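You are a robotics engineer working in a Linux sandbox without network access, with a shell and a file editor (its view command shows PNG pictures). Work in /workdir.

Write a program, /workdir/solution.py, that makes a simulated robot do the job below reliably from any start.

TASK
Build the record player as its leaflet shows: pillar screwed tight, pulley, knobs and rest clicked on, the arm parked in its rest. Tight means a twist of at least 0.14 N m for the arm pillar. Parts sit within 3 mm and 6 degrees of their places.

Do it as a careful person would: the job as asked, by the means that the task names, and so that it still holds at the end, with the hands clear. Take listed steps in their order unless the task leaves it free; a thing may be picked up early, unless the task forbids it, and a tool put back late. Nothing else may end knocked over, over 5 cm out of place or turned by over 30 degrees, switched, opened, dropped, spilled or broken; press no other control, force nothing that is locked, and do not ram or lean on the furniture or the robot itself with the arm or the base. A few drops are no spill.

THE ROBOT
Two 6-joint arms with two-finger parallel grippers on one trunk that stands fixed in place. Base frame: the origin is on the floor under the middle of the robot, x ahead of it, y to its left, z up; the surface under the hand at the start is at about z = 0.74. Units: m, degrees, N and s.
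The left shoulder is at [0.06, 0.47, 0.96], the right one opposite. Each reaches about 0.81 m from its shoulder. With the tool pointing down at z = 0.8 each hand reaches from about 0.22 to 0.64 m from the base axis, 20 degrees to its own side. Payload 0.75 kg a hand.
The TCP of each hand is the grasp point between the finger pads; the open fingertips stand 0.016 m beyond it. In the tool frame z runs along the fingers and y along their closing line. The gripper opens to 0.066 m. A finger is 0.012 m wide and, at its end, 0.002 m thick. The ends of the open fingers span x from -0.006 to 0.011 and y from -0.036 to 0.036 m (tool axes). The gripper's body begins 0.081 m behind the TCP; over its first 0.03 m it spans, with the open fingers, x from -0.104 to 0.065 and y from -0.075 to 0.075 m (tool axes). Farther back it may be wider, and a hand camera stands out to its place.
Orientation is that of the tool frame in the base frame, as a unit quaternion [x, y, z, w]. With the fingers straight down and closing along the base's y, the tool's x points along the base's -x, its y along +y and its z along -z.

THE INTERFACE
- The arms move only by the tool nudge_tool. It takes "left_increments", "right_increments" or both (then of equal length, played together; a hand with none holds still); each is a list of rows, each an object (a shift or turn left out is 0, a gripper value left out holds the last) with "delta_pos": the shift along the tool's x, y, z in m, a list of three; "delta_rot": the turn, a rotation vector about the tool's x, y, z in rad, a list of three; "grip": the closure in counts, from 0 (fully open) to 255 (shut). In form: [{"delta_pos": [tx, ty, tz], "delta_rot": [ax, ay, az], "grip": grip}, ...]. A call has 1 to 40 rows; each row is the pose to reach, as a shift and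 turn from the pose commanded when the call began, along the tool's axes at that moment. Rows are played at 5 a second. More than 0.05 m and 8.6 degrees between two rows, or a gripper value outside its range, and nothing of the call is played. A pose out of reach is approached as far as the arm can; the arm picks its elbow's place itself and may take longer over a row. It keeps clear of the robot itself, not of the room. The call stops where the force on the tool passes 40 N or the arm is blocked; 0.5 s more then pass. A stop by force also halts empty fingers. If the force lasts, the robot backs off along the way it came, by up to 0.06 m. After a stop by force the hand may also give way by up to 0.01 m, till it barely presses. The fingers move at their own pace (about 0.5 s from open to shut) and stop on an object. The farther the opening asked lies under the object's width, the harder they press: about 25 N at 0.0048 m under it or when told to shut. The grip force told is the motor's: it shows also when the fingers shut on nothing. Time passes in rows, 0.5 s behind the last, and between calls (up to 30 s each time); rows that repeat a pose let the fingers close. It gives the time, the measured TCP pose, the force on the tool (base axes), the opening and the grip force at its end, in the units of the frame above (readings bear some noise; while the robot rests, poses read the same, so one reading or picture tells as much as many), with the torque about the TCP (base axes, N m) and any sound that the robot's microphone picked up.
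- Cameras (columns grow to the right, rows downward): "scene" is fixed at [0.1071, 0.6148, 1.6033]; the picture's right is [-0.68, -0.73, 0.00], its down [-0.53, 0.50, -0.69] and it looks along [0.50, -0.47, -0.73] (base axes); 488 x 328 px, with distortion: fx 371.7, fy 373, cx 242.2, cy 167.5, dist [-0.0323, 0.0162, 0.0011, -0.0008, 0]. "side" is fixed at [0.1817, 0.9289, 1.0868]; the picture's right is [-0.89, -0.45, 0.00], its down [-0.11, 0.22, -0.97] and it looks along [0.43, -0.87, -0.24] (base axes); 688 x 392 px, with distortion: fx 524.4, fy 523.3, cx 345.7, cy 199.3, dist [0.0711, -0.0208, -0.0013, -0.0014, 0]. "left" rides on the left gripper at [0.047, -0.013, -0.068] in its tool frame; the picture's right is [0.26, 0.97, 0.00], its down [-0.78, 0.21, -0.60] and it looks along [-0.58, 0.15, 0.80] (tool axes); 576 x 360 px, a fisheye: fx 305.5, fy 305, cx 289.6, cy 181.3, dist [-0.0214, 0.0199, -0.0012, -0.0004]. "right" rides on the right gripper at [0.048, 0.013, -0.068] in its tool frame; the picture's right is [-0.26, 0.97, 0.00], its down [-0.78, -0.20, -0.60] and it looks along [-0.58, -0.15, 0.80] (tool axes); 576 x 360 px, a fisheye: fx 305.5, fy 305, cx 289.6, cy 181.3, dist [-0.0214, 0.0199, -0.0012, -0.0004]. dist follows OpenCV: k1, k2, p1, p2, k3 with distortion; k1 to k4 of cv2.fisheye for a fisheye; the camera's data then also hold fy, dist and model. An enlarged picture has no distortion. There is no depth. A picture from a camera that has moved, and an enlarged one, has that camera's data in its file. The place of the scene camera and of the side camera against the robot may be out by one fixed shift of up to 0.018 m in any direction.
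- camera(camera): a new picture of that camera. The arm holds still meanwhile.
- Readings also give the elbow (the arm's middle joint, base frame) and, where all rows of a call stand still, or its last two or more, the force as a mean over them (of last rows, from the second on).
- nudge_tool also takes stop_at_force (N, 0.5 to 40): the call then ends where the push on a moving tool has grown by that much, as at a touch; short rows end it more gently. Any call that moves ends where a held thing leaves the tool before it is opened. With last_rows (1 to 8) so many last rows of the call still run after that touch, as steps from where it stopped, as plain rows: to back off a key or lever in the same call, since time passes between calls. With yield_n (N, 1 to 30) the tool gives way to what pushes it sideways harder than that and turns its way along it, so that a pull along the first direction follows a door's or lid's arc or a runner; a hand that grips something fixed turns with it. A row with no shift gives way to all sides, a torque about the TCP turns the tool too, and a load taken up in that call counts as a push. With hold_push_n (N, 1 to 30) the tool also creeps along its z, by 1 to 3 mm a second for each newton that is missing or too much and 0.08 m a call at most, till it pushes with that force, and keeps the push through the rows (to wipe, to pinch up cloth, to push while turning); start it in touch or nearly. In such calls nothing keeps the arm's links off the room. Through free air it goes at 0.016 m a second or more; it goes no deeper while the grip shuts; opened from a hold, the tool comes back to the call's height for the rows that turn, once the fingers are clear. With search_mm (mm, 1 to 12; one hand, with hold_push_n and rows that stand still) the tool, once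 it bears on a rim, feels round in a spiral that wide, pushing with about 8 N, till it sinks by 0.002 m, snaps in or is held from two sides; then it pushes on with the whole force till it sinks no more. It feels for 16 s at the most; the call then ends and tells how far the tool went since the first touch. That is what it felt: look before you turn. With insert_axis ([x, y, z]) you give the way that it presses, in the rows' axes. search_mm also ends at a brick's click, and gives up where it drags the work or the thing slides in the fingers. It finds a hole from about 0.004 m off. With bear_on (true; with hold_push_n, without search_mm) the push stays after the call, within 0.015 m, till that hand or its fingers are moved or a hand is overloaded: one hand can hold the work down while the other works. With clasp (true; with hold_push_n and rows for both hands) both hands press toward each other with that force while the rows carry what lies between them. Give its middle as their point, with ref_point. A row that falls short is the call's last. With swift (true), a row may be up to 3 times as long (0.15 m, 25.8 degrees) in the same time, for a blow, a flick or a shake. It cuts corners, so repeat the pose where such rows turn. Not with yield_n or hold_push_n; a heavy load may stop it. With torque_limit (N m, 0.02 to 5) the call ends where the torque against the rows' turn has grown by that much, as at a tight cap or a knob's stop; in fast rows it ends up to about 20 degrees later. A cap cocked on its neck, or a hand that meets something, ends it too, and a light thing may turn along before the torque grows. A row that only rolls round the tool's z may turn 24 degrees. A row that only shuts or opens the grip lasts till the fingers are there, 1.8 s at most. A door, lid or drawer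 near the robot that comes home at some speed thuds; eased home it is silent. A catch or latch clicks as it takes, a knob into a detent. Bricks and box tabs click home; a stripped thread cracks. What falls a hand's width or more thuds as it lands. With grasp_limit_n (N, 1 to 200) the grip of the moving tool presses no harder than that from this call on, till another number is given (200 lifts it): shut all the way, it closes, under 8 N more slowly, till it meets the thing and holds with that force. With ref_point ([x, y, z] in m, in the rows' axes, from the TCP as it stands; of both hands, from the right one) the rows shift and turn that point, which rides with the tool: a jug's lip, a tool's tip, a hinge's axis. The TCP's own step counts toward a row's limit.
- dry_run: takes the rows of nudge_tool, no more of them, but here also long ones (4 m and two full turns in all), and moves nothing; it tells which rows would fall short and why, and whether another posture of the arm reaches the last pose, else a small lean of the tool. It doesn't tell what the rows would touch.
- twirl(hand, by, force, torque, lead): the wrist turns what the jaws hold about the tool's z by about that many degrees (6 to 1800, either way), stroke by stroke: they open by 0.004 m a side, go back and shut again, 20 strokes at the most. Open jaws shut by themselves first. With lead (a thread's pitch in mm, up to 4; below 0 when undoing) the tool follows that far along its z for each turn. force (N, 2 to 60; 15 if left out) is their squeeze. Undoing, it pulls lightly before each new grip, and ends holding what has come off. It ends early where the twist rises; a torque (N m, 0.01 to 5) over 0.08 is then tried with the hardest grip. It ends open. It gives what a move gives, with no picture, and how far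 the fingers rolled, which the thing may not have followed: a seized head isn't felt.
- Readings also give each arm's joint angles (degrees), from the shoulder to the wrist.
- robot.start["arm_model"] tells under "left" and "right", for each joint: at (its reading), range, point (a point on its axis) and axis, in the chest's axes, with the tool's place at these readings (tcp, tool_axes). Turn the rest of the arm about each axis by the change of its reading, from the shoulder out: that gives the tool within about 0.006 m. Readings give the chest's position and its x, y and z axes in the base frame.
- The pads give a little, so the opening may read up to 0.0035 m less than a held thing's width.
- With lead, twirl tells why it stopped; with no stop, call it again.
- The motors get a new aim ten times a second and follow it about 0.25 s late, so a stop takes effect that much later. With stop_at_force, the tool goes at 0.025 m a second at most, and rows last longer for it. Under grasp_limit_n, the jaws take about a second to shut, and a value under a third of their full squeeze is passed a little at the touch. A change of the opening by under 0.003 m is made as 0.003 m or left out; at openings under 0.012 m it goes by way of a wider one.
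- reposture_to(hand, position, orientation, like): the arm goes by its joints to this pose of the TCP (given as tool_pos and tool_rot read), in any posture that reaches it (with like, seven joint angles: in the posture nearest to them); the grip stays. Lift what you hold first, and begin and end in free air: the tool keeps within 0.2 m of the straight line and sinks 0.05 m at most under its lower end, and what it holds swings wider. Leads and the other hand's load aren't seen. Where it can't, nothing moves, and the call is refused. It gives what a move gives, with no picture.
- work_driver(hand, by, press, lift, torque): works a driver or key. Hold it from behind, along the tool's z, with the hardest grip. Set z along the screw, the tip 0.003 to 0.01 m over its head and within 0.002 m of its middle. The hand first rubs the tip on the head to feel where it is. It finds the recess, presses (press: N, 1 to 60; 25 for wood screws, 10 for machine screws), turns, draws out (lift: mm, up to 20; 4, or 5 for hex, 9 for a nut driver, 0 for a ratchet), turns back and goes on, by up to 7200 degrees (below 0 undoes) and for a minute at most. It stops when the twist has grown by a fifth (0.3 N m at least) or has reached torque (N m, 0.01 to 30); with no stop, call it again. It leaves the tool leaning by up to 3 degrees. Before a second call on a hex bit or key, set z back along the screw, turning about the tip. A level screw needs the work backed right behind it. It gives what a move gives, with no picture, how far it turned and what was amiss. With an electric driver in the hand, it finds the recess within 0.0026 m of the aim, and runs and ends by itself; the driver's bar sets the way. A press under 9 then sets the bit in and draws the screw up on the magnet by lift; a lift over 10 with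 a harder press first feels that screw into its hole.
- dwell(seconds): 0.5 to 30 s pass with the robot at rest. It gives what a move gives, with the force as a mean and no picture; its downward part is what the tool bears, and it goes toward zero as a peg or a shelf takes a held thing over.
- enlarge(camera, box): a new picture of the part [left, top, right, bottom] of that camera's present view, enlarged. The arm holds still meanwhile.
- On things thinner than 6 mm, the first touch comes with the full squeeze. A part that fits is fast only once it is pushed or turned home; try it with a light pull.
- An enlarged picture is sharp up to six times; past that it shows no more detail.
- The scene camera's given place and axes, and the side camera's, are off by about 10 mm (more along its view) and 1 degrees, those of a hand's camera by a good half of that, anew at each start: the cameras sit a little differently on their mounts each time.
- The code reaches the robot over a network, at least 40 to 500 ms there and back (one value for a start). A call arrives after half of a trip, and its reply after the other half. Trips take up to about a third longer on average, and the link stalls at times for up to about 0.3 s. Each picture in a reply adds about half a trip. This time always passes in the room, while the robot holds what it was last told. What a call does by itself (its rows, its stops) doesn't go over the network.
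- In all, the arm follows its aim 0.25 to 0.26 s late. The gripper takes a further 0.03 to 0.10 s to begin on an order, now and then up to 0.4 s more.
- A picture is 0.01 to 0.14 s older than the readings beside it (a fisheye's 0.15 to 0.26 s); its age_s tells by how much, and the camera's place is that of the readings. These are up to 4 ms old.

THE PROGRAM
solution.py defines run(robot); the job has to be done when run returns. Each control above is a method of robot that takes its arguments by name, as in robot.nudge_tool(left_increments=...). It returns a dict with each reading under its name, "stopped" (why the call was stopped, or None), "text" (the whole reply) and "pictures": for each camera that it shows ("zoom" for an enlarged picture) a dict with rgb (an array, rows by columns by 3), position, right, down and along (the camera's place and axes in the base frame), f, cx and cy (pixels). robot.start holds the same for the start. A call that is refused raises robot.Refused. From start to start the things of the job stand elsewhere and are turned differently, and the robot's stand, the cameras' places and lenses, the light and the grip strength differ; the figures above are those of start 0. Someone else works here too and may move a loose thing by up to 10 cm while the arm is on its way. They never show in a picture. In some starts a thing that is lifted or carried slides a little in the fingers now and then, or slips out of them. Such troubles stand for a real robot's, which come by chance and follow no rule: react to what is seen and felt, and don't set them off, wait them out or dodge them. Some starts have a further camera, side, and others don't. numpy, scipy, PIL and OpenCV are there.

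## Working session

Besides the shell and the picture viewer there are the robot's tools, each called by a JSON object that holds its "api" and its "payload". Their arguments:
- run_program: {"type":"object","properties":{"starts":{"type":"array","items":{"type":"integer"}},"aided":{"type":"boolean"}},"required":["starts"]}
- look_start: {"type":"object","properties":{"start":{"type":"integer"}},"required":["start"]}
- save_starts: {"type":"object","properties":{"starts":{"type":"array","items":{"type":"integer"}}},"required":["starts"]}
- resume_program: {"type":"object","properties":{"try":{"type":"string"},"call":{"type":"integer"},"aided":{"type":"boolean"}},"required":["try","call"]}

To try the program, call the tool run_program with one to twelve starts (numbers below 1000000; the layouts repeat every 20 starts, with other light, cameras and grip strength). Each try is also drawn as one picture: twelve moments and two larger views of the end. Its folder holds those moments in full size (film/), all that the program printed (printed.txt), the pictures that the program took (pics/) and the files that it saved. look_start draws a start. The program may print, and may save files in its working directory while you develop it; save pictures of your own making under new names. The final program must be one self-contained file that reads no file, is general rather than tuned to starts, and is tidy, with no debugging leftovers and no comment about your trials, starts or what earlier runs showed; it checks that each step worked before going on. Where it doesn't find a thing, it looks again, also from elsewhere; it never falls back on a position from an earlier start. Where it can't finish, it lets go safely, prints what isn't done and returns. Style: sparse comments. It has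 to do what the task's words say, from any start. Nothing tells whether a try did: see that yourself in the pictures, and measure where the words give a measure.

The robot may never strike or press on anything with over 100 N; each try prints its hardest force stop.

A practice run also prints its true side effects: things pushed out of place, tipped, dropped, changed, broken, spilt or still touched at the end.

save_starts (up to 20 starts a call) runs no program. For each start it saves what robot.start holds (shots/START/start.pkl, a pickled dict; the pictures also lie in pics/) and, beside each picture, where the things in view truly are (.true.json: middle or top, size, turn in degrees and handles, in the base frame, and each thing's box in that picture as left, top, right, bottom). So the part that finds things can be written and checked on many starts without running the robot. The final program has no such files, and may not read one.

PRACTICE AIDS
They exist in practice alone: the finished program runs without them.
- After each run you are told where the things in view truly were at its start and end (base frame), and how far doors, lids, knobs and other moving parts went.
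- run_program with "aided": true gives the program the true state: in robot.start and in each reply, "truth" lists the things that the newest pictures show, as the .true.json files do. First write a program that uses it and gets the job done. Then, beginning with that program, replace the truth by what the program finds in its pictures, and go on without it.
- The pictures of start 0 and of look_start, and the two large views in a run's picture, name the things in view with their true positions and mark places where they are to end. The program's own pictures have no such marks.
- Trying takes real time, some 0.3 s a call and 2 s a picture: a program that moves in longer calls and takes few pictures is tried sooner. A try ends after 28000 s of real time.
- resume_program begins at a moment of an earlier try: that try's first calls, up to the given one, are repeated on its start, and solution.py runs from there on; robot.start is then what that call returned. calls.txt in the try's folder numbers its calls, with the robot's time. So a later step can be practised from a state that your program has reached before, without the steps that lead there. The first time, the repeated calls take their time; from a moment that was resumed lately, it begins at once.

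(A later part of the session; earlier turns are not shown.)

```bash
cd /workdir && md5sum solution.py && python dev/chk.py <<'EOF'
240 452 79 778 -149 536 76 802 47 488 96 815 -121 390 25 825 -149 421 -28 831 -149 349 95 825 -150 523 98 803 115 411 -9 806 52 371 57 811 -149 502 199 802 -169 387 129 798 -29
241 417 -51 777 -177 490 -94 800 -48 456 -53 814 -25 336 -71 824 -177 339 -130 829 -177 332 10 826 -177 488 -68 802 -168 339 -110 804 10 335 -33 811 4 517 30 802 48 382 24 798 -10
243 468 -31 779 -106 532 25 800 -99 484 6 815 -107 462 -113 829 -105 519 -128 834 -105 383 -92 831 -104 508 31 802 -157 499 -123 809 7 425 -102 816 73 424 90 802 -98 387 -40 802 -78
244 450 -69 779 -113 521 -22 800 -61 470 -34 815 -110 434 -149 828 -113 489 -172 834 -113 358 -118 831 -113 497 -12 802 58 470 -164 809 147 399 -135 816 -112 368 -68 802 65 420 57 802 -137
247 409 -41 778 177 477 -91 800 83 448 -48 814 -103 328 -53 825 177 325 -112 830 177 331 28 827 177 479 -66 802 -161 326 -92 805 24 330 -15 812 177 383 36 799 -1 518 29 802 102
252 352 -102 776 16 270 -77 793 146 311 -108 809 -125 422 -64 829 17 405 -7 833 17 446 -142 833 17 277 -102 795 42 412 -27 809 -93 433 -101 817 17 272 -204 794 4 401 -166 801 89
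257 365 -14 776 -2 294 35 793 -168 323 -7 809 101 443 0 829 -2 444 60 834 178 441 -81 831 -3 294 10 794 -41 445 39 810 -129 442 -38 817 -2 392 -90 799 -3 257 -86 792 -79
259 414 -51 778 -161 495 -72 801 136 452 -43 814 -132 342 -92 825 -161 362 -149 830 -160 314 -15 826 -160 487 -48 802 -3 355 -129 806 -113 330 -57 812 19 360 11 798 -127 488 55 802 48
EOF
cat dev/clicks.py | head -20; ls runs/041_start257
```

```text
a12fd1a9fef93f95eb8e88da3ab676b4  solution.py
240 worst 1.3 pickup head | dz 0.5 0.2 0.1 0.2 -0.2 -0.4 -0.2 -0.1 -0.3 -0.1 0.2 | yaw arm/weight/head/rest [ 0.  0. -1.  0.] tilt 2.3
241 worst 0.8 knob | dz 0.4 -0.0 0.2 0.2 -0.2 0.3 0.1 -0.5 -0.0 -0.3 -0.2 | yaw arm/weight/head/rest [0. 0. 0. 1.] tilt 1.8
243 worst 1.4 pickup head | dz -0.1 -0.1 -0.1 0.2 0.1 0.0 -0.1 -0.2 -0.1 0.1 0.1 | yaw arm/weight/head/rest [ 1.  1.  2. -1.] tilt 0.1
244 worst 1.0 pickup head | dz 0.0 -0.1 -0.0 -0.6 0.3 0.1 -0.0 -0.1 0.1 0.2 0.1 | yaw arm/weight/head/rest [0. 0. 0. 1.] tilt 0.1
247 worst 1.1 player plinth | dz 0.9 0.0 -0.1 0.1 -0.2 0.1 0.1 -0.5 -0.1 -0.1 -0.3 | yaw arm/weight/head/rest [0. 0. 0. 0.] tilt 1.4
252 worst 1.4 pickup head | dz 0.3 0.4 -0.6 -0.1 -0.4 0.5 0.1 -0.0 0.1 -0.3 -0.1 | yaw arm/weight/head/rest [1. 1. 1. 1.] tilt 3.0
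257 worst 1.0 player plinth | dz 0.8 0.4 -0.0 -0.2 -0.5 -0.2 -0.5 0.1 0.6 -0.4 -0.1 | yaw arm/weight/head/rest [ 0.  0. -1.  0.] tilt 3.1
259 worst 1.4 pickup head | dz 0.8 0.3 -0.3 0.2 -0.7 -0.1 -0.4 0.2 0.3 -0.3 0.0 | yaw arm/weight/head/rest [0. 1. 1. 0.] tilt 1.7
import sys,glob,re
for d in sorted(sum([glob.glob(f'/workdir/runs/{r}_start*') for r in sys.argv[1:]],[])):
    try: lines=open(d+'/log.txt').read().splitlines()
    except: continue
    out=[];cur=[];part=''
    for l in lines+['x']:
        if l.startswith('plan '): part=l.split()[1]+('R' if 'rest' in l else '')
        if l.startswith('  push'): cur.append(l)
        elif cur and not l.startswith('     feed'):
            if part in('pulley','knob','armR'):
                m=re.search(r'push (\d+) left (\S+) side \[(.*?)\] ang (\S+) F \[(.*?)\].* w (\S+)',cur[-1])
                F=[float(x) for x in m[5].split()]; s=[float(x) for x in m[3].split()]
                out.append('%s%s:%s/%.0f%s'%(part[0],'P' if float(m[6])<0.003 else '',m[1],F[2],'' if 'snap' in cur[-1] else '!(l%s s%.1f)'%(m[2],(s[0]**2+s[1]**2)**.5)))
            cur=[]
    print(d[-12:].replace('_start','_'),' '.join(out))
calls.txt
film
film.png
pics
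printed.txt
solution.py
```

View /workdir/runs/041_start257/film.png

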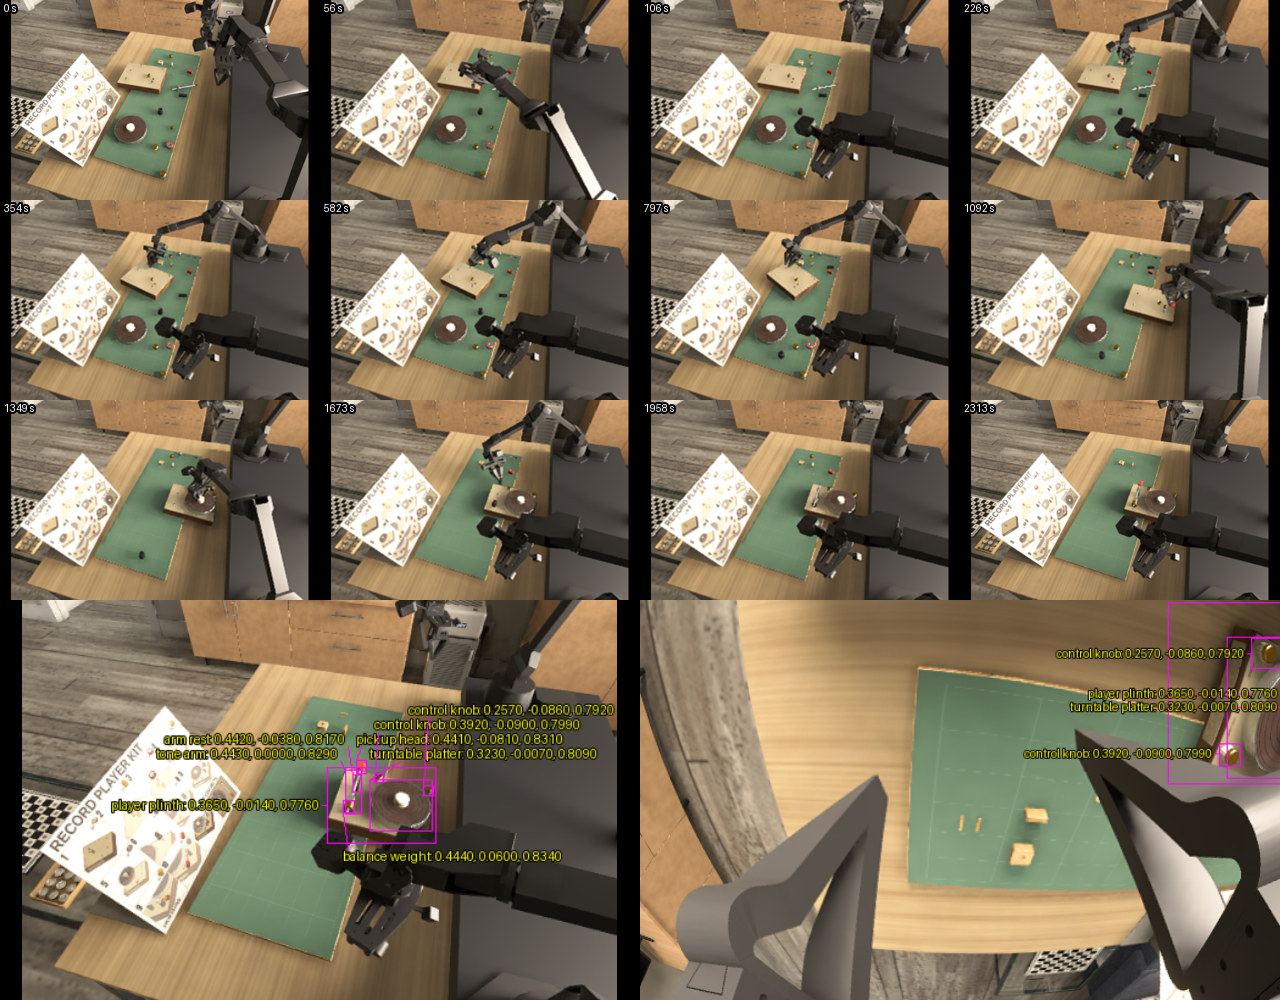

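{"api": "run_program", "payload": {"starts": [242,245,246,248,249,250,251,253]}}

```text
start 242: the program ran to its end; ended at 1523 s after 737 calls; force stops 0; side effects: none; picture: runs/042_start242/film.png
truly, at the start (base frame, m): player plinth middle [0.571, -0.079, 0.779], turned -178.0 degrees; idler wheel middle [0.544, 0.146, 0.755], turned 113.0 degrees; turntable platter middle [0.631, 0.294, 0.77], turned -59.0 degrees; tone arm middle [0.68, -0.29, 0.759], turned 93.0 degrees; balance weight middle [0.615, -0.41, 0.762], turned -90.0 degrees; pickup head middle [0.557, -0.457, 0.759], turned -93.0 degrees; motor pulley middle [0.511, -0.199, 0.757], turned -170.0 degrees; arm pillar middle [0.38, -0.387, 0.752], turned 112.0 degrees; arm rest middle [0.436, -0.312, 0.757], turned -105.0 degrees; control knob middle [0.474, 0.264, 0.758], turned -73.0 degrees; control knob middle [0.395, 0.063, 0.751], turned -92.0 degrees; green work board middle [0.585, -0.06, 0.754], turned -90.0 degrees
truly, at the end (base frame, m): player plinth middle [0.393, -0.067, 0.775], turned -176.0 degrees; idler wheel middle [0.466, -0.109, 0.8], turned 41.0 degrees; turntable platter middle [0.431, -0.07, 0.813], turned -101.0 degrees; tone arm middle [0.312, -0.088, 0.82], turned -176.0 degrees; balance weight middle [0.315, -0.147, 0.826], turned -176.0 degrees; pickup head middle [0.306, -0.007, 0.822], turned -176.0 degrees; motor pulley middle [0.464, -0.084, 0.802], turned -110.0 degrees; arm pillar middle [0.315, -0.128, 0.801], turned 27.0 degrees; arm rest middle [0.31, -0.051, 0.808], turned 4.0 degrees; control knob middle [0.357, 0.006, 0.796], turned -100.0 degrees; control knob middle [0.492, 0.015, 0.803], turned 19.0 degrees
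The record player is built.

start 245: the program ran to its end; ended at 1731 s after 899 calls; force stops 0; side effects: none; picture: runs/042_start245/film.png
truly, at the start (base frame, m): player plinth middle [0.542, 0.032, 0.779], turned 20.0 degrees; idler wheel middle [0.469, 0.223, 0.755], turned -169.0 degrees; turntable platter middle [0.671, 0.278, 0.77], turned -90.0 degrees; tone arm middle [0.505, -0.34, 0.76], turned 88.0 degrees; balance weight middle [0.643, -0.331, 0.762], turned -90.0 degrees; pickup head middle [0.626, -0.174, 0.759], turned 1.0 degrees; motor pulley middle [0.531, 0.416, 0.757], turned -33.0 degrees; arm pillar middle [0.498, -0.287, 0.766], turned -21.0 degrees; arm rest middle [0.556, -0.304, 0.757], turned 117.0 degrees; control knob middle [0.474, 0.42, 0.758], turned -147.0 degrees; control knob middle [0.54, 0.345, 0.758], turned -14.0 degrees
truly, at the end (base frame, m): player plinth middle [0.394, 0.009, 0.775], turned 17.0 degrees; idler wheel middle [0.312, 0.032, 0.792], turned 163.0 degrees; turntable platter middle [0.353, 0.002, 0.808], turned -134.0 degrees; tone arm middle [0.463, 0.047, 0.828], turned 17.0 degrees; balance weight middle [0.446, 0.105, 0.833], turned 17.0 degrees; pickup head middle [0.487, -0.03, 0.831], turned 16.0 degrees; motor pulley middle [0.319, 0.008, 0.794], turned -81.0 degrees; arm pillar middle [0.453, 0.085, 0.808], turned -139.0 degrees; arm rest middle [0.475, 0.012, 0.815], turned -162.0 degrees; control knob middle [0.444, -0.055, 0.799], turned 126.0 degrees; control knob middle [0.316, -0.095, 0.792], turned -73.0 degrees
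Trying again: the pulley is not home
Trying again: the arm rest does not go onto its place
The record player is built.

start 246: the program ran to its end; ended at 1829 s after 834 calls; force stops 0; side effects: none; picture: runs/042_start246/film.png
truly, at the start (base frame, m): player plinth middle [0.411, 0.149, 0.777], turned -4.0 degrees; idler wheel middle [0.43, 0.543, 0.755], turned -5.0 degrees; turntable platter middle [0.59, 0.4, 0.77], turned -90.0 degrees; tone arm middle [0.693, 0.12, 0.756], turned 53.0 degrees; balance weight middle [0.565, -0.21, 0.762], turned -90.0 degrees; pickup head middle [0.476, -0.273, 0.759], turned 71.0 degrees; motor pulley middle [0.46, 0.438, 0.757], turned -145.0 degrees; arm pillar middle [0.59, -0.025, 0.766], turned 67.0 degrees; arm rest middle [0.631, -0.242, 0.757], turned -142.0 degrees; control knob middle [0.59, 0.565, 0.758], turned -125.0 degrees; control knob middle [0.36, 0.35, 0.751], turned 85.0 degrees; green work board middle [0.535, 0.14, 0.754], turned -90.0 degrees
truly, at the end (base frame, m): player plinth middle [0.412, 0.148, 0.777], turned -3.0 degrees; idler wheel middle [0.344, 0.199, 0.797], turned -83.0 degrees; turntable platter middle [0.372, 0.155, 0.812], turned -137.0 degrees; tone arm middle [0.492, 0.159, 0.828], turned -3.0 degrees; balance weight middle [0.495, 0.219, 0.834], turned -3.0 degrees; pickup head middle [0.488, 0.078, 0.831], turned -2.0 degrees; motor pulley middle [0.342, 0.173, 0.798], turned 164.0 degrees; arm pillar middle [0.495, 0.198, 0.809], turned -4.0 degrees; arm rest middle [0.49, 0.121, 0.816], turned -6.0 degrees; control knob middle [0.437, 0.07, 0.8], turned 172.0 degrees; control knob middle [0.302, 0.078, 0.797], turned 71.0 degrees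; green work board middle [0.535, 0.14, 0.754], turned -90.0 degrees
The record player is built.

start 248: the program ran to its end; ended at 1253 s after 727 calls; force stops 0; side effects: none; picture: runs/042_start248/film.png
truly, at the start (base frame, m): player plinth middle [0.449, -0.05, 0.777], turned -2.0 degrees; idler wheel middle [0.42, 0.198, 0.755], turned -72.0 degrees; turntable platter middle [0.616, 0.251, 0.77], turned -37.0 degrees; tone arm middle [0.689, -0.2, 0.764], turned -27.0 degrees; balance weight middle [0.605, -0.337, 0.762], turned -90.0 degrees; pickup head middle [0.442, -0.326, 0.759], turned -126.0 degrees; motor pulley middle [0.581, 0.083, 0.757], turned 30.0 degrees; arm pillar middle [0.567, -0.343, 0.766], turned -86.0 degrees; arm rest middle [0.435, -0.289, 0.757], turned -130.0 degrees; control knob middle [0.436, 0.4, 0.758], turned 144.0 degrees; control knob middle [0.504, 0.437, 0.758], turned 5.0 degrees; green work board middle [0.577, 0.013, 0.754], turned -90.0 degrees
truly, at the end (base frame, m): player plinth middle [0.363, 0.003, 0.775], turned 11.0 degrees; idler wheel middle [0.283, 0.035, 0.792], turned -75.0 degrees; turntable platter middle [0.321, 0.0, 0.808], turned -87.0 degrees; tone arm middle [0.436, 0.033, 0.828], turned 11.0 degrees; balance weight middle [0.425, 0.092, 0.833], turned 11.0 degrees; pickup head middle [0.452, -0.046, 0.831], turned 11.0 degrees; motor pulley middle [0.288, 0.01, 0.794], turned 4.0 degrees; arm pillar middle [0.43, 0.072, 0.808], turned 172.0 degrees; arm rest middle [0.444, -0.004, 0.815], turned 11.0 degrees; control knob middle [0.273, -0.092, 0.792], turned -144.0 degrees; control knob middle [0.406, -0.066, 0.799], turned -2.0 degrees
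The record player is built.

start 249: the program ran to its end; ended at 1359 s after 811 calls; force stops 0; side effects: none; picture: runs/042_start249/film.png
truly, at the start (base frame, m): player plinth middle [0.433, 0.063, 0.778], turned -4.0 degrees; idler wheel middle [0.562, 0.489, 0.755], turned 79.0 degrees; turntable platter middle [0.605, 0.329, 0.77], turned -89.0 degrees; tone arm middle [0.456, -0.296, 0.76], turned 158.0 degrees; balance weight middle [0.588, -0.282, 0.762], turned -89.0 degrees; pickup head middle [0.453, -0.119, 0.759], turned 39.0 degrees; motor pulley middle [0.475, 0.409, 0.757], turned 82.0 degrees; arm pillar middle [0.684, -0.268, 0.766], turned 162.0 degrees; arm rest middle [0.654, -0.17, 0.757], turned 139.0 degrees; control knob middle [0.434, 0.455, 0.758], turned 116.0 degrees; control knob middle [0.486, 0.491, 0.758], turned 73.0 degrees; green work board middle [0.553, 0.068, 0.754], turned -89.0 degrees
truly, at the end (base frame, m): player plinth middle [0.428, 0.121, 0.778], turned -15.0 degrees; idler wheel middle [0.37, 0.183, 0.797], turned 20.0 degrees; turntable platter middle [0.389, 0.136, 0.812], turned -133.0 degrees; tone arm middle [0.508, 0.116, 0.829], turned -14.0 degrees; balance weight middle [0.522, 0.174, 0.834], turned -14.0 degrees; pickup head middle [0.488, 0.038, 0.831], turned -14.0 degrees; motor pulley middle [0.363, 0.159, 0.798], turned 10.0 degrees; arm pillar middle [0.518, 0.154, 0.81], turned 134.0 degrees; arm rest middle [0.498, 0.079, 0.816], turned -15.0 degrees; control knob middle [0.306, 0.074, 0.796], turned 39.0 degrees; control knob middle [0.437, 0.04, 0.8], turned -1.0 degrees
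Trying again: the pulley is not home
Trying again: the knob is not home
The record player is built.

start 250: the program ran to its end; ended at 1416 s after 775 calls; force stops 0; side effects: none; picture: runs/042_start250/film.png
truly, at the start (base frame, m): player plinth middle [0.483, 0.015, 0.779], turned -91.0 degrees; idler wheel middle [0.445, 0.407, 0.755], turned 88.0 degrees; turntable platter middle [0.576, 0.322, 0.77], turned 21.0 degrees; tone arm middle [0.599, -0.244, 0.764], turned -68.0 degrees; balance weight middle [0.545, -0.335, 0.762], turned -91.0 degrees; pickup head middle [0.411, -0.215, 0.759], turned -78.0 degrees; motor pulley middle [0.606, 0.085, 0.757], turned 34.0 degrees; arm pillar middle [0.463, -0.333, 0.766], turned 68.0 degrees; arm rest middle [0.368, -0.33, 0.757], turned -71.0 degrees; control knob middle [0.405, 0.351, 0.758], turned 163.0 degrees; control knob middle [0.444, 0.168, 0.758], turned 48.0 degrees; green work board middle [0.518, 0.015, 0.754], turned -91.0 degrees
truly, at the end (base frame, m): player plinth middle [0.444, -0.03, 0.779], turned -87.0 degrees; idler wheel middle [0.487, 0.044, 0.8], turned 47.0 degrees; turntable platter middle [0.447, 0.01, 0.815], turned -21.0 degrees; tone arm middle [0.464, -0.108, 0.829], turned -87.0 degrees; balance weight middle [0.524, -0.106, 0.834], turned -87.0 degrees; pickup head middle [0.383, -0.112, 0.831], turned -87.0 degrees; arm pillar middle [0.503, -0.107, 0.809], turned -51.0 degrees; arm rest middle [0.426, -0.111, 0.816], turned 93.0 degrees; control knob middle [0.37, -0.063, 0.802], turned 151.0 degrees; control knob middle [0.363, 0.072, 0.802], turned 38.0 degrees
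Trying again: the arm rest does not go onto its place
The record player is built.

start 251: the program ran to its end; ended at 2085 s after 1102 calls; force stops 0; side effects: none; picture: runs/042_start251/film.png
truly, at the start (base frame, m): player plinth middle [0.5, 0.09, 0.779], turned -90.0 degrees; idler wheel middle [0.364, 0.178, 0.753], turned 74.0 degrees; turntable platter middle [0.577, 0.392, 0.77], turned -40.0 degrees; tone arm middle [0.404, -0.148, 0.758], turned 155.0 degrees; balance weight middle [0.565, -0.26, 0.762], turned -90.0 degrees; pickup head middle [0.667, -0.079, 0.759], turned 36.0 degrees; motor pulley middle [0.631, 0.177, 0.757], turned 29.0 degrees; arm pillar middle [0.651, 0.129, 0.766], turned 83.0 degrees; arm rest middle [0.378, -0.029, 0.757], turned -176.0 degrees; control knob middle [0.442, 0.349, 0.758], turned 118.0 degrees; control knob middle [0.391, 0.293, 0.758], turned 139.0 degrees; green work board middle [0.535, 0.09, 0.754], turned -90.0 degrees
truly, at the end (base frame, m): player plinth middle [0.465, 0.269, 0.779], turned -89.0 degrees; idler wheel middle [0.51, 0.341, 0.8], turned 154.0 degrees; turntable platter middle [0.469, 0.31, 0.815], turned -61.0 degrees; tone arm middle [0.483, 0.19, 0.828], turned -88.0 degrees; balance weight middle [0.542, 0.192, 0.834], turned -89.0 degrees; pickup head middle [0.402, 0.187, 0.831], turned -89.0 degrees; motor pulley middle [0.484, 0.341, 0.802], turned 30.0 degrees; arm pillar middle [0.522, 0.191, 0.809], turned 68.0 degrees; arm rest middle [0.445, 0.189, 0.816], turned 92.0 degrees; control knob middle [0.39, 0.238, 0.802], turned 149.0 degrees; control knob middle [0.387, 0.372, 0.802], turned 144.0 degrees
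Trying again: the balance weight is no longer there
Trying again: the balance weight is no longer there
Trying again: there is no way to take the balance weight
The record player is built.

start 253: the program ran to its end; ended at 3675 s after 1246 calls; force stops 0; side effects: none; picture: runs/042_start253/film.png
truly, at the start (base frame, m): player plinth middle [0.566, -0.003, 0.779], turned 175.0 degrees; idler wheel middle [0.46, 0.317, 0.755], turned 37.0 degrees; turntable platter middle [0.64, 0.25, 0.77], turned -90.0 degrees; tone arm middle [0.714, -0.265, 0.76], turned -114.0 degrees; balance weight middle [0.615, -0.36, 0.762], turned -90.0 degrees; pickup head middle [0.513, -0.245, 0.759], turned 71.0 degrees; motor pulley middle [0.547, 0.402, 0.757], turned -143.0 degrees; arm pillar middle [0.57, -0.249, 0.766], turned 31.0 degrees; arm rest middle [0.442, -0.251, 0.757], turned -134.0 degrees; control knob middle [0.424, 0.146, 0.758], turned -52.0 degrees; control knob middle [0.491, 0.431, 0.753], turned -162.0 degrees; green work board middle [0.585, -0.01, 0.754], turned -90.0 degrees
truly, at the end (base frame, m): player plinth middle [0.377, 0.014, 0.775], turned 173.0 degrees; idler wheel middle [0.44, -0.041, 0.799], turned -44.0 degrees; turntable platter middle [0.414, 0.004, 0.812], turned -141.0 degrees; tone arm middle [0.32, -0.043, 0.817], turned 68.0 degrees; balance weight middle [0.61, -0.362, 0.762], turned -90.0 degrees; pickup head middle [0.508, -0.247, 0.759], turned 71.0 degrees; motor pulley middle [0.444, -0.016, 0.801], turned 179.0 degrees; arm pillar middle [0.289, -0.031, 0.801], turned 86.0 degrees; arm rest middle [0.298, 0.046, 0.808], turned -7.0 degrees; control knob middle [0.489, 0.076,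 0.802], turned -31.0 degrees; control knob middle [0.355, 0.093, 0.796], turned 81.0 degrees
Trying again: stopped in row 4 (right hand): the held thing left the tool; the commanded pose is now the measured one
Trying again: stopped in row 11 (right hand): the held thing left the tool; the commanded pose is now the measured one
Trying again: there is no way to take the tone arm
Trying again: there is no way to take the tone arm
Trying again: there is no way to take the tone arm
Trying again: there is no way to take the tone arm
Trying again: there is no way to take the tone arm
Trying again: there is no way to take the tone arm
Trying again: the tone arm is no longer there
Trying again: the tone arm is no longer there
Trying again: the tone arm is no longer there
Trying again: there is no way to take the tone arm
Trying again: there is no way to take the tone arm
Trying again: there is no way to take the tone arm
Trying again: there is no way to take the tone arm
Trying again: the tone arm is no longer there
Trying again: there is no way to take the tone arm
Trying again: there is no way to take the tone arm
Trying again: there is no way to take the tone arm
Trying again: there is no way to take the tone arm
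Trying again: there is no way to take the tone arm
Not fitted: tone arm, balance weight, pickup head
```

```bash
cd /workdir && md5sum solution.py && python dev/chk.py <<'EOF'
242 393 -67 775 -176 466 -109 800 41 431 -70 813 -101 312 -88 820 -176 315 -147 826 -176 306 -7 822 -176 464 -84 802 -110 315 -128 801 27 310 -51 808 4 357 6 796 -100 492 15 803 19
245 394 9 775 17 312 32 792 163 353 2 808 -134 463 47 828 17 446 105 833 17 487 -30 831 16 319 8 794 -81 453 85 808 -139 475 12 815 -162 444 -55 799 126 316 -95 792 -73
246 412 148 777 -3 344 199 797 -83 372 155 812 -137 492 159 828 -3 495 219 834 -3 488 78 831 -2 342 173 798 164 495 198 809 -4 490 121 816 -6 437 70 800 172 302 78 797 71
248 363 3 775 11 283 35 792 -75 321 0 808 -87 436 33 828 11 425 92 833 11 452 -46 831 11 288 10 794 4 430 72 808 172 444 -4 815 11 273 -92 792 -144 406 -66 799 -2
249 428 121 778 -15 370 183 797 20 389 136 812 -133 508 116 829 -14 522 174 834 -14 488 38 831 -14 363 159 798 10 518 154 810 134 498 79 816 -15 306 74 796 39 437 40 800 -1
251 465 269 779 -89 510 341 800 154 469 310 815 -61 483 190 828 -88 542 192 834 -89 402 187 831 -89 484 341 802 30 522 191 809 68 445 189 816 92 390 238 802 149 387 372 802 144
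EOF
ls runs/042_start253/pics | wc -l; ls runs/042_start253/film; grep -n "" runs/042_start253/calls.txt | tail -1
```

```text
a12fd1a9fef93f95eb8e88da3ab676b4  solution.py
242 worst 1.1 balance weight | dz 0.0 -0.1 -0.1 -0.4 0.1 -0.2 0.1 -0.1 0.4 0.2 0.0 | yaw arm/weight/head/rest [0. 0. 0. 0.] tilt 3.1
245 worst 1.0 arm rest | dz 0.6 0.2 -0.4 0.0 0.1 0.5 0.2 -0.4 -0.5 -0.1 -0.3 | yaw arm/weight/head/rest [ 0.  0. -1.  1.] tilt 2.9
246 worst 0.9 pickup head | dz 0.0 0.5 -0.0 -0.5 0.2 0.5 -0.4 -0.1 0.3 -0.3 -0.1 | yaw arm/weight/head/rest [ 0.  0.  1. -3.] tilt 1.4
248 worst 0.8 pickup head | dz 0.5 0.1 -0.4 0.0 0.1 0.5 0.1 -0.4 -0.4 -0.3 0.0 | yaw arm/weight/head/rest [0. 0. 0. 0.] tilt 2.8
249 worst 1.1 player plinth | dz 0.9 0.4 -0.0 -0.1 -0.7 0.3 -0.3 0.1 -0.1 -0.4 -0.2 | yaw arm/weight/head/rest [1. 1. 1. 0.] tilt 1.7
251 worst 1.2 balance weight | dz 0.0 -0.0 0.0 -0.6 0.3 0.1 0.0 -0.1 0.0 0.1 0.2 | yaw arm/weight/head/rest [1. 0. 0. 1.] tilt 0.1
872
00_0s.png
01_63s.png
02_188s.png
03_320s.png
04_504s.png
05_781s.png
06_1198s.png
07_1491s.png
08_1858s.png
09_2295s.png
10_3146s.png
11_3675s.png
1246:1246 3674.5 s nudge_tool
```

View /workdir/runs/042_start253/film.png

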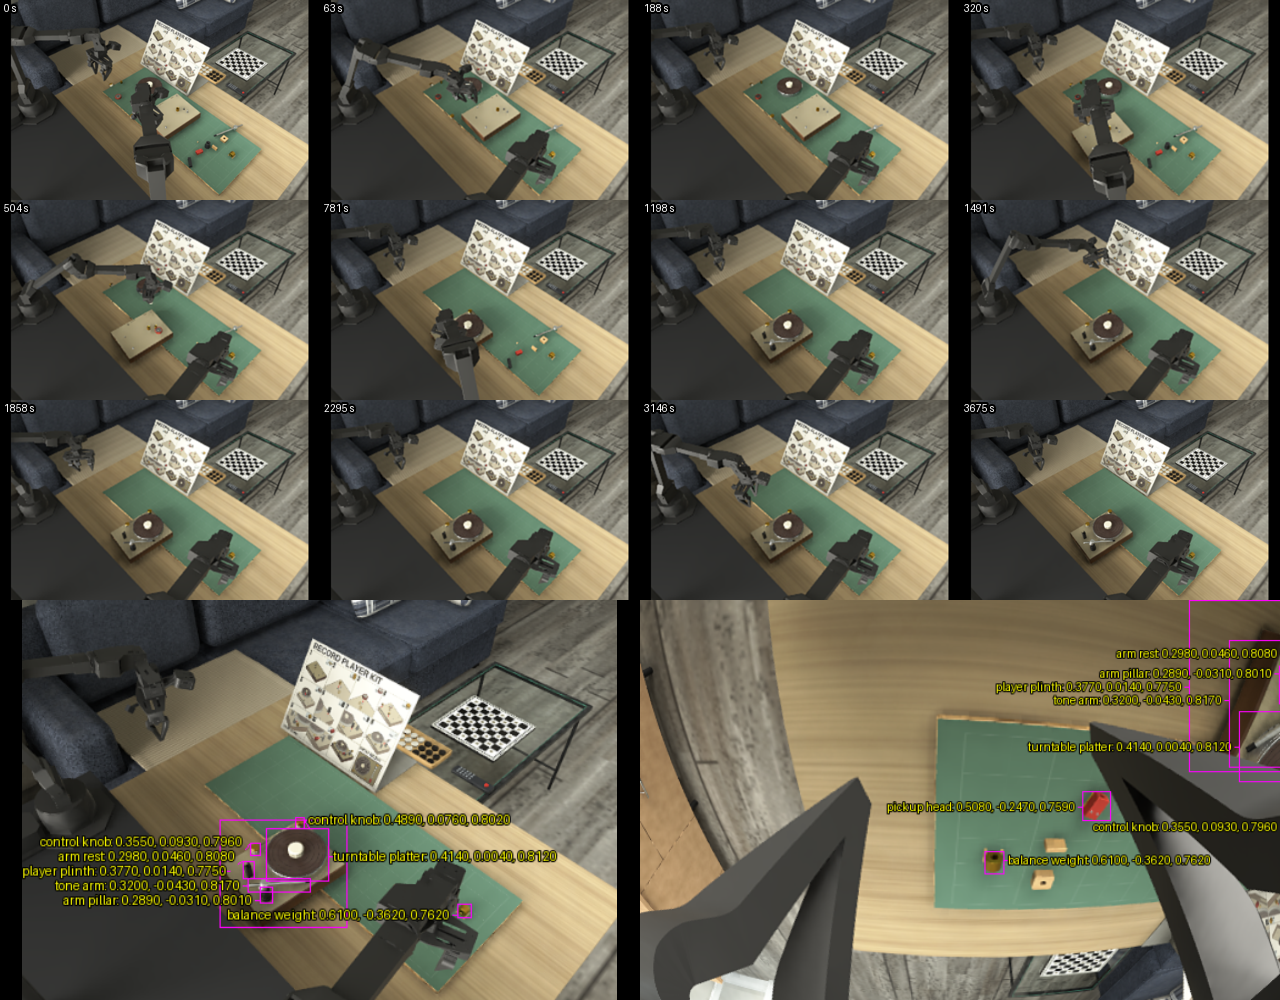

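```bash
cd /workdir && ls runs/042_start253/pics | sed -n '1,6p;400,410p'; awk '$2>900 && $2<1500' runs/042_start253/calls.txt | awk '{printf "%s:%d%s ",$1,$2,substr($4,1,1)}'; echo; cat mont.py
```

```text
000_left.json
000_left.png
000_right.json
000_right.png
000_scene.json
000_scene.png
210_zoom.png
212_zoom.json
212_zoom.png
224_zoom.json
224_zoom.png
226_zoom.json
226_zoom.png
227_zoom.json
227_zoom.png
229_zoom.json
229_zoom.png
465:903n 466:905n 467:906n 468:907n 469:908n 470:911n 471:917n 472:918e 473:918e 474:921n 475:922e 476:922e 477:929n 478:929e 479:934n 480:934e 481:941n 482:942e 483:943n 484:944n 485:945n 486:946n 487:947n 488:948n 489:949n 490:950n 491:951n 492:953n 493:953e 494:959n 495:959e 496:961n 497:962n 498:963n 499:963n 500:964n 501:965n 502:966n 503:968n 504:969n 505:972n 506:973n 507:983n 508:983e 509:988n 510:988e 511:995n 512:995e 513:996n 514:997n 515:998n 516:999n 517:1000n 518:1001n 519:1002n 520:1003n 521:1004n 522:1007n 523:1007e 524:1013n 525:1013e 526:1014e 527:1016n 528:1016e 529:1017e 530:1017e 531:1020n 532:1021n 533:1022n 534:1023n 535:1024n 536:1024n 537:1029n 538:1034n 539:1036n 540:1038n 541:1038n 542:1039n 543:1040n 544:1045n 545:1050n 546:1052n 547:1053n 548:1054n 549:1055n 550:1056n 551:1057n 552:1058n 553:1062n 554:1064n 555:1065n 556:1066n 557:1067n 558:1069n 559:1070n 560:1073n 561:1078n 562:1078e 563:1084n 564:1084e 565:1094n 566:1094e 567:1095n 568:1096n 569:1097n 570:1098n 571:1099n 572:1100n 573:1101n 574:1102n 575:1103n 576:1104n 577:1107n 578:1107e 579:1116n 580:1116e 581:1116e 582:1118n 583:1118e 584:1119e 585:1119e 586:1122n 587:1123n 588:1124n 589:1125n 590:1126n 591:1127n 592:1128n 593:1129n 594:1130n 595:1131n 596:1132n 597:1133n 598:1134n 599:1135n 600:1137n 601:1138n 602:1140n 603:1146n 604:1146e 605:1150n 606:1150e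 607:1160n 608:1160e 609:1162n 610:1163n 611:1164n 612:1165n 613:1166n 614:1167n 615:1168n 616:1169n 617:1170n 618:1173n 619:1174n 620:1177n 621:1180n 622:1180e 623:1184n 624:1185e 625:1187n 626:1188e 627:1193n 628:1194e 629:1197n 630:1201n 631:1201e 632:1204n 633:1204e 634:1214n 635:1219n 636:1219e 637:1223n 638:1223e 639:1244n 640:1244e 641:1249n 642:1249e 643:1252n 644:1252e 645:1255n 646:1258n 647:1258e 648:1262n 649:1262e 650:1265n 651:1266e 652:1280n 653:1284n 654:1284e 655:1288n 656:1288e 657:1317n 658:1317e 659:1323n 660:1323e 661:1327n 662:1327e 663:1333n 664:1333e 665:1336n 666:1336e 667:1340n 668:1343n 669:1343e 670:1357n 671:1357e 672:1364n 673:1365e 674:1383n 675:1383e 676:1390n 677:1390e 678:1415n 679:1420n 680:1421e 681:1424n 682:1424e 683:1451n 684:1451e 685:1454n 686:1454e 687:1457n 688:1457e 689:1459n 690:1459e 691:1463n 692:1466n 693:1466e 694:1469n 695:1469e 696:1471n 697:1472e 698:1474n 699:1475e 700:1484n 701:1484e 702:1490n 703:1490e 
import sys
from PIL import Image, ImageDraw
def mont(files,out,cols=3,scale=1.0):
    ims=[Image.open(f).convert('RGB') for f in files]
    w=int(max(i.size[0] for i in ims)*scale);h=int(max(i.size[1] for i in ims)*scale)
    rows=(len(ims)+cols-1)//cols
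    M=Image.new('RGB',(cols*w,rows*h))
    for i,(im,f) in enumerate(zip(ims,files)):
        if scale!=1: im=im.resize((int(im.size[0]*scale),int(im.size[1]*scale)),Image.LANCZOS)
        ImageDraw.Draw(im).text((2,2),f.split('/')[-1][:-4],fill=(255,255,0))
        M.paste(im,((i%cols)*w,(i//cols)*h))
    M.save(out)
if __name__=='__main__':
    mont(sys.argv[3:],'/workdir/pics/m.png',int(sys.argv[1]),float(sys.argv[2]))
```

```bash
cd /workdir/runs/042_start253/pics && ls *.png | awk -F_ '$1>=600 && $1<=680' | tr '\n' ' '; cd /workdir; python mont.py 4 0.62 $(for n in 604 606 608 622 624 626 628 631 640 642 647 649; do ls runs/042_start253/pics/${n}_*.png; done)
```

```text
611_zoom.png 613_zoom.png 615_zoom.png 627_zoom.png 629_zoom.png 630_zoom.png 632_zoom.png 633_zoom.png 634_zoom.png 654_zoom.png 656_zoom.png 658_zoom.png 672_zoom.png 674_zoom.png 676_zoom.png 678_zoom.png ls: cannot access 'runs/042_start253/pics/604_*.png': No such file or directory
ls: cannot access 'runs/042_start253/pics/606_*.png': No such file or directory
ls: cannot access 'runs/042_start253/pics/608_*.png': No such file or directory
ls: cannot access 'runs/042_start253/pics/622_*.png': No such file or directory
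ls: cannot access 'runs/042_start253/pics/624_*.png': No such file or directory
ls: cannot access 'runs/042_start253/pics/626_*.png': No such file or directory
ls: cannot access 'runs/042_start253/pics/628_*.png': No such file or directory
ls: cannot access 'runs/042_start253/pics/631_*.png': No such file or directory
ls: cannot access 'runs/042_start253/pics/640_*.png': No such file or directory
ls: cannot access 'runs/042_start253/pics/642_*.png': No such file or directory
ls: cannot access 'runs/042_start253/pics/647_*.png': No such file or directory
ls: cannot access 'runs/042_start253/pics/649_*.png': No such file or directory
Traceback (most recent call last):
  File "/workdir/mont.py", line 14, in <module>
    mont(sys.argv[3:],'/workdir/pics/m.png',int(sys.argv[1]),float(sys.argv[2]))
    ~~~~^^^^^^^^^^^^^^^^^^^^^^^^^^^^^^^^^^^^^^^^^^^^^^^^^^^^^^^^^^^^^^^^^^^^^^^^
  File "/workdir/mont.py", line 5, in mont
    w=int(max(i.size[0] for i in ims)*scale);h=int(max(i.size[1] for i in ims)*scale)
          ~~~^^^^^^^^^^^^^^^^^^^^^^^^
ValueError: max() iterable argument is empty
```

View /workdir/pics/m.png

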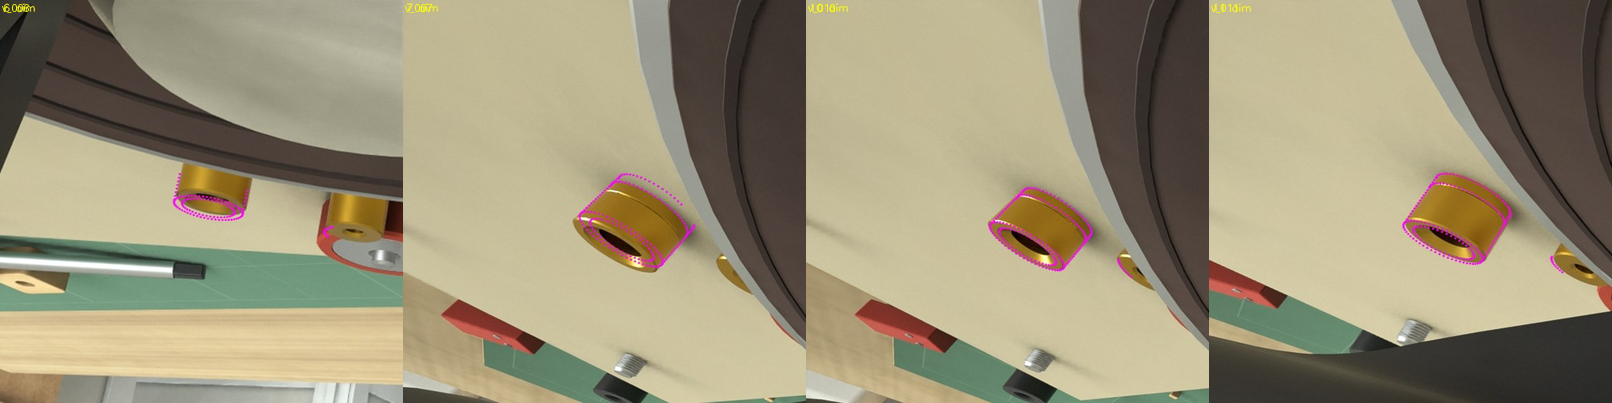

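```bash
cd /workdir; ls runs/042_start253/pics/*.png | xargs -n1 basename | awk -F_ '$1>=680 && $1<=730' | tr '\n' ' '; python mont.py 4 0.62 $(for n in 627 654 656 658 672 674 676 678 681 690 692 697; do ls runs/042_start253/pics/${n}_*.png; done)
```

```text
682_zoom.png 684_zoom.png 687_zoom.png 689_zoom.png 691_zoom.png 693_zoom.png 695_zoom.png 698_zoom.png 701_zoom.png 703_zoom.png 706_zoom.png 708_zoom.png 710_zoom.png 712_zoom.png 714_zoom.png 717_zoom.png 719_zoom.png 722_zoom.png 724_zoom.png 726_zoom.png 728_zoom.png 730_zoom.png ls: cannot access 'runs/042_start253/pics/681_*.png': No such file or directory
ls: cannot access 'runs/042_start253/pics/690_*.png': No such file or directory
ls: cannot access 'runs/042_start253/pics/692_*.png': No such file or directory
ls: cannot access 'runs/042_start253/pics/697_*.png': No such file or directory
```

View /workdir/pics/m.png

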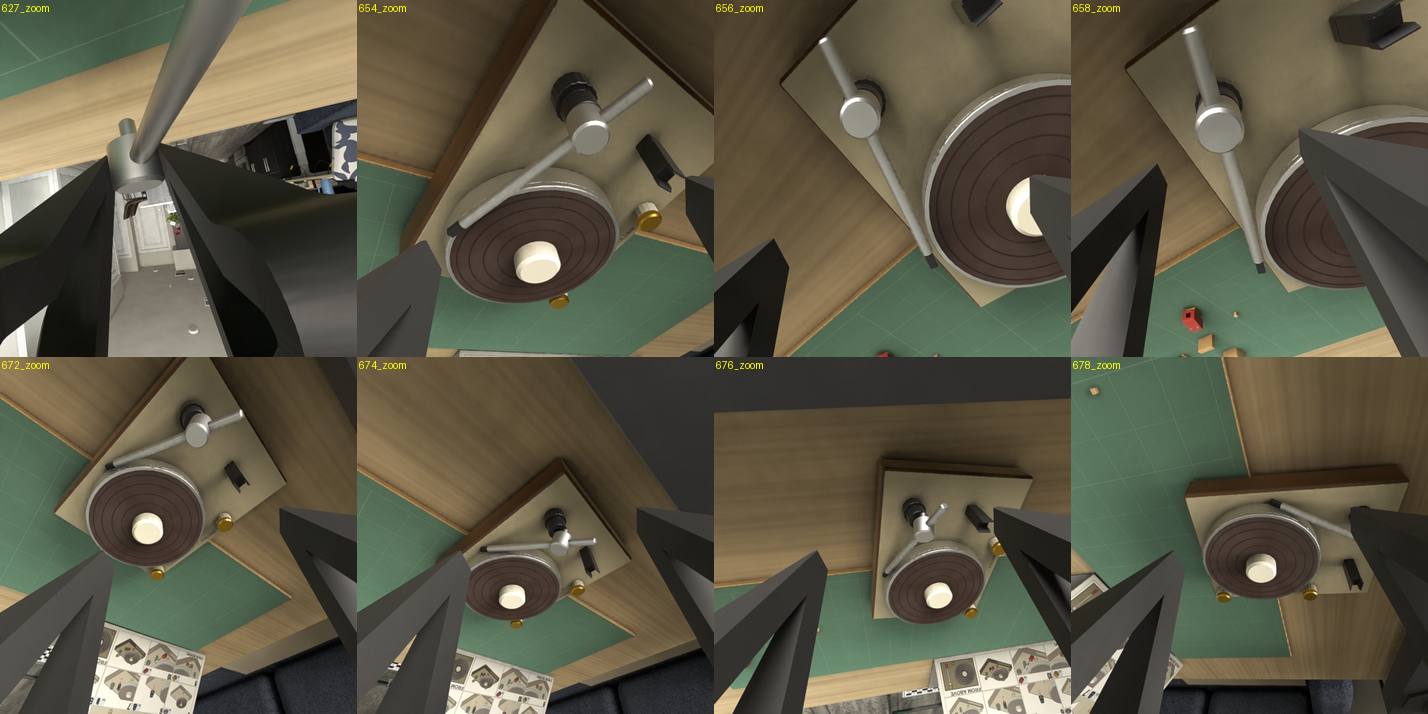

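```bash
cd /workdir; cat dev/p1.py | head -90; cat runs/042_start253/pics/682_zoom.json; ls runs/042_start253/pics | sed -n '1,70p' | grep png | tr '\n' ' '; head -30 runs/042_start253/calls.txt | awk '{printf "%s:%s ",$1,substr($4,1,1)}'
```

```text
exec(open('/workdir/dev/lab.py').read())
NAMES={'motor pulley':PULLEY,'idler wheel':IDLER,'control knob':KNOB,'turntable platter':PLATTER,'arm pillar':PILLAR,'arm rest':REST,'tone arm':TONE_ARM,'balance weight':WEIGHT,'pickup head':HEAD}
class Fake:
    def __init__(s): s.start=pickle.load(open('/workdir/shots/0/start.pkl','rb'))
def seed(b,n):
    b.things=[]; b.board=None
    for t in layout(n):
        if t['name']=='player plinth': b.plinth=frame(turn(EZ,t['yaw']),(*t['centre'][:2],PLATE))
        if t['name']=='green work board': b.board=frame(turn(EZ,t['yaw']),(*t['centre'][:2],BOARD_TOP))
        if t['name'] in NAMES:
            p=NAMES[t['name']]; R=turn(EZ,t['yaw'])@turn(EY if p is TONE_ARM and t['tilt']>45 else EX,t['tilt'])
            b.things.append(Thing(p,frame(R,t['centre']-R@p.middle)))
    if b.board is None: b.board=frame(turn(EZ,-90),(*([t for t in b.things if t.part is WEIGHT][0].middle[:2]+(-0.03,0.35)),BOARD_TOP))
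def bench():
    r=Fake(); R=dict(r.start); return Bench([Arm(r,k,R) for k in('left','right')])
if __name__=='__main__':
    b=bench(); print([(p.name,len(p.grasps)) for p in PARTS]); out=[]
    def L(*a): out.append(' '.join(map(str,a[2:])))
    for n in map(int,sys.argv[1:]):
        seed(b,n); print('---',n)
        for part,seat in STEPS:
            t=[t for t in b.things if t.part is part and t.seat is None][0]; out.clear(); t0=time.process_time()
            try:
                for i in range(5):
                    m=b.plan(t,b.host(part)@seat); t.pose=m.end
                    if m.final: break
            except Trouble as e: out.append(str(e))
            t.pose=b.host(part)@seat; t.seat=inv(b.plinth)@t.pose; print(part.name,'%.0fs'%(time.process_time()-t0),' | '.join(out))
{"position": [0.2793, 0.218, 1.0405], "right": [0.9837, -0.0522, 0.1723], "down": [-0.1592, -0.6987, 0.6975], "along": [0.0839, -0.7135, -0.6956], "f": 394.0, "cx": 291.3, "cy": 341.0, "age_s": 0.16}000_left.png 000_right.png 000_scene.png 000_side.png 004_scene.png 006_zoom.png 009_zoom.png 011_zoom.png 014_zoom.png 016_zoom.png 019_zoom.png 023_zoom.png 026_zoom.png 028_zoom.png 031_zoom.png 033_zoom.png 036_zoom.png 039_zoom.png 041_zoom.png 043_zoom.png 046_zoom.png 050_zoom.png 053_zoom.png 055_zoom.png 058_zoom.png 061_zoom.png 063_zoom.png 067_zoom.png 070_zoom.png 074_zoom.png 076_zoom.png 079_zoom.png 081_zoom.png 085_zoom.png 088_zoom.png 1:n 2:n 3:c 4:n 5:e 6:n 7:e 8:n 9:e 10:n 11:e 12:n 13:e 14:n 15:e 16:n 17:n 18:e 19:n 20:e 21:n 22:e 23:n 24:e 25:n 26:e 27:n 28:e 29:n 30:e 
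```

{"api": "save_starts", "payload": {"starts": [253]}}

```text
shots/253: start.pkl, pics/000_scene.true.json, pics/000_right.true.json, pics/000_left.true.json, pics/000_side.true.json
```

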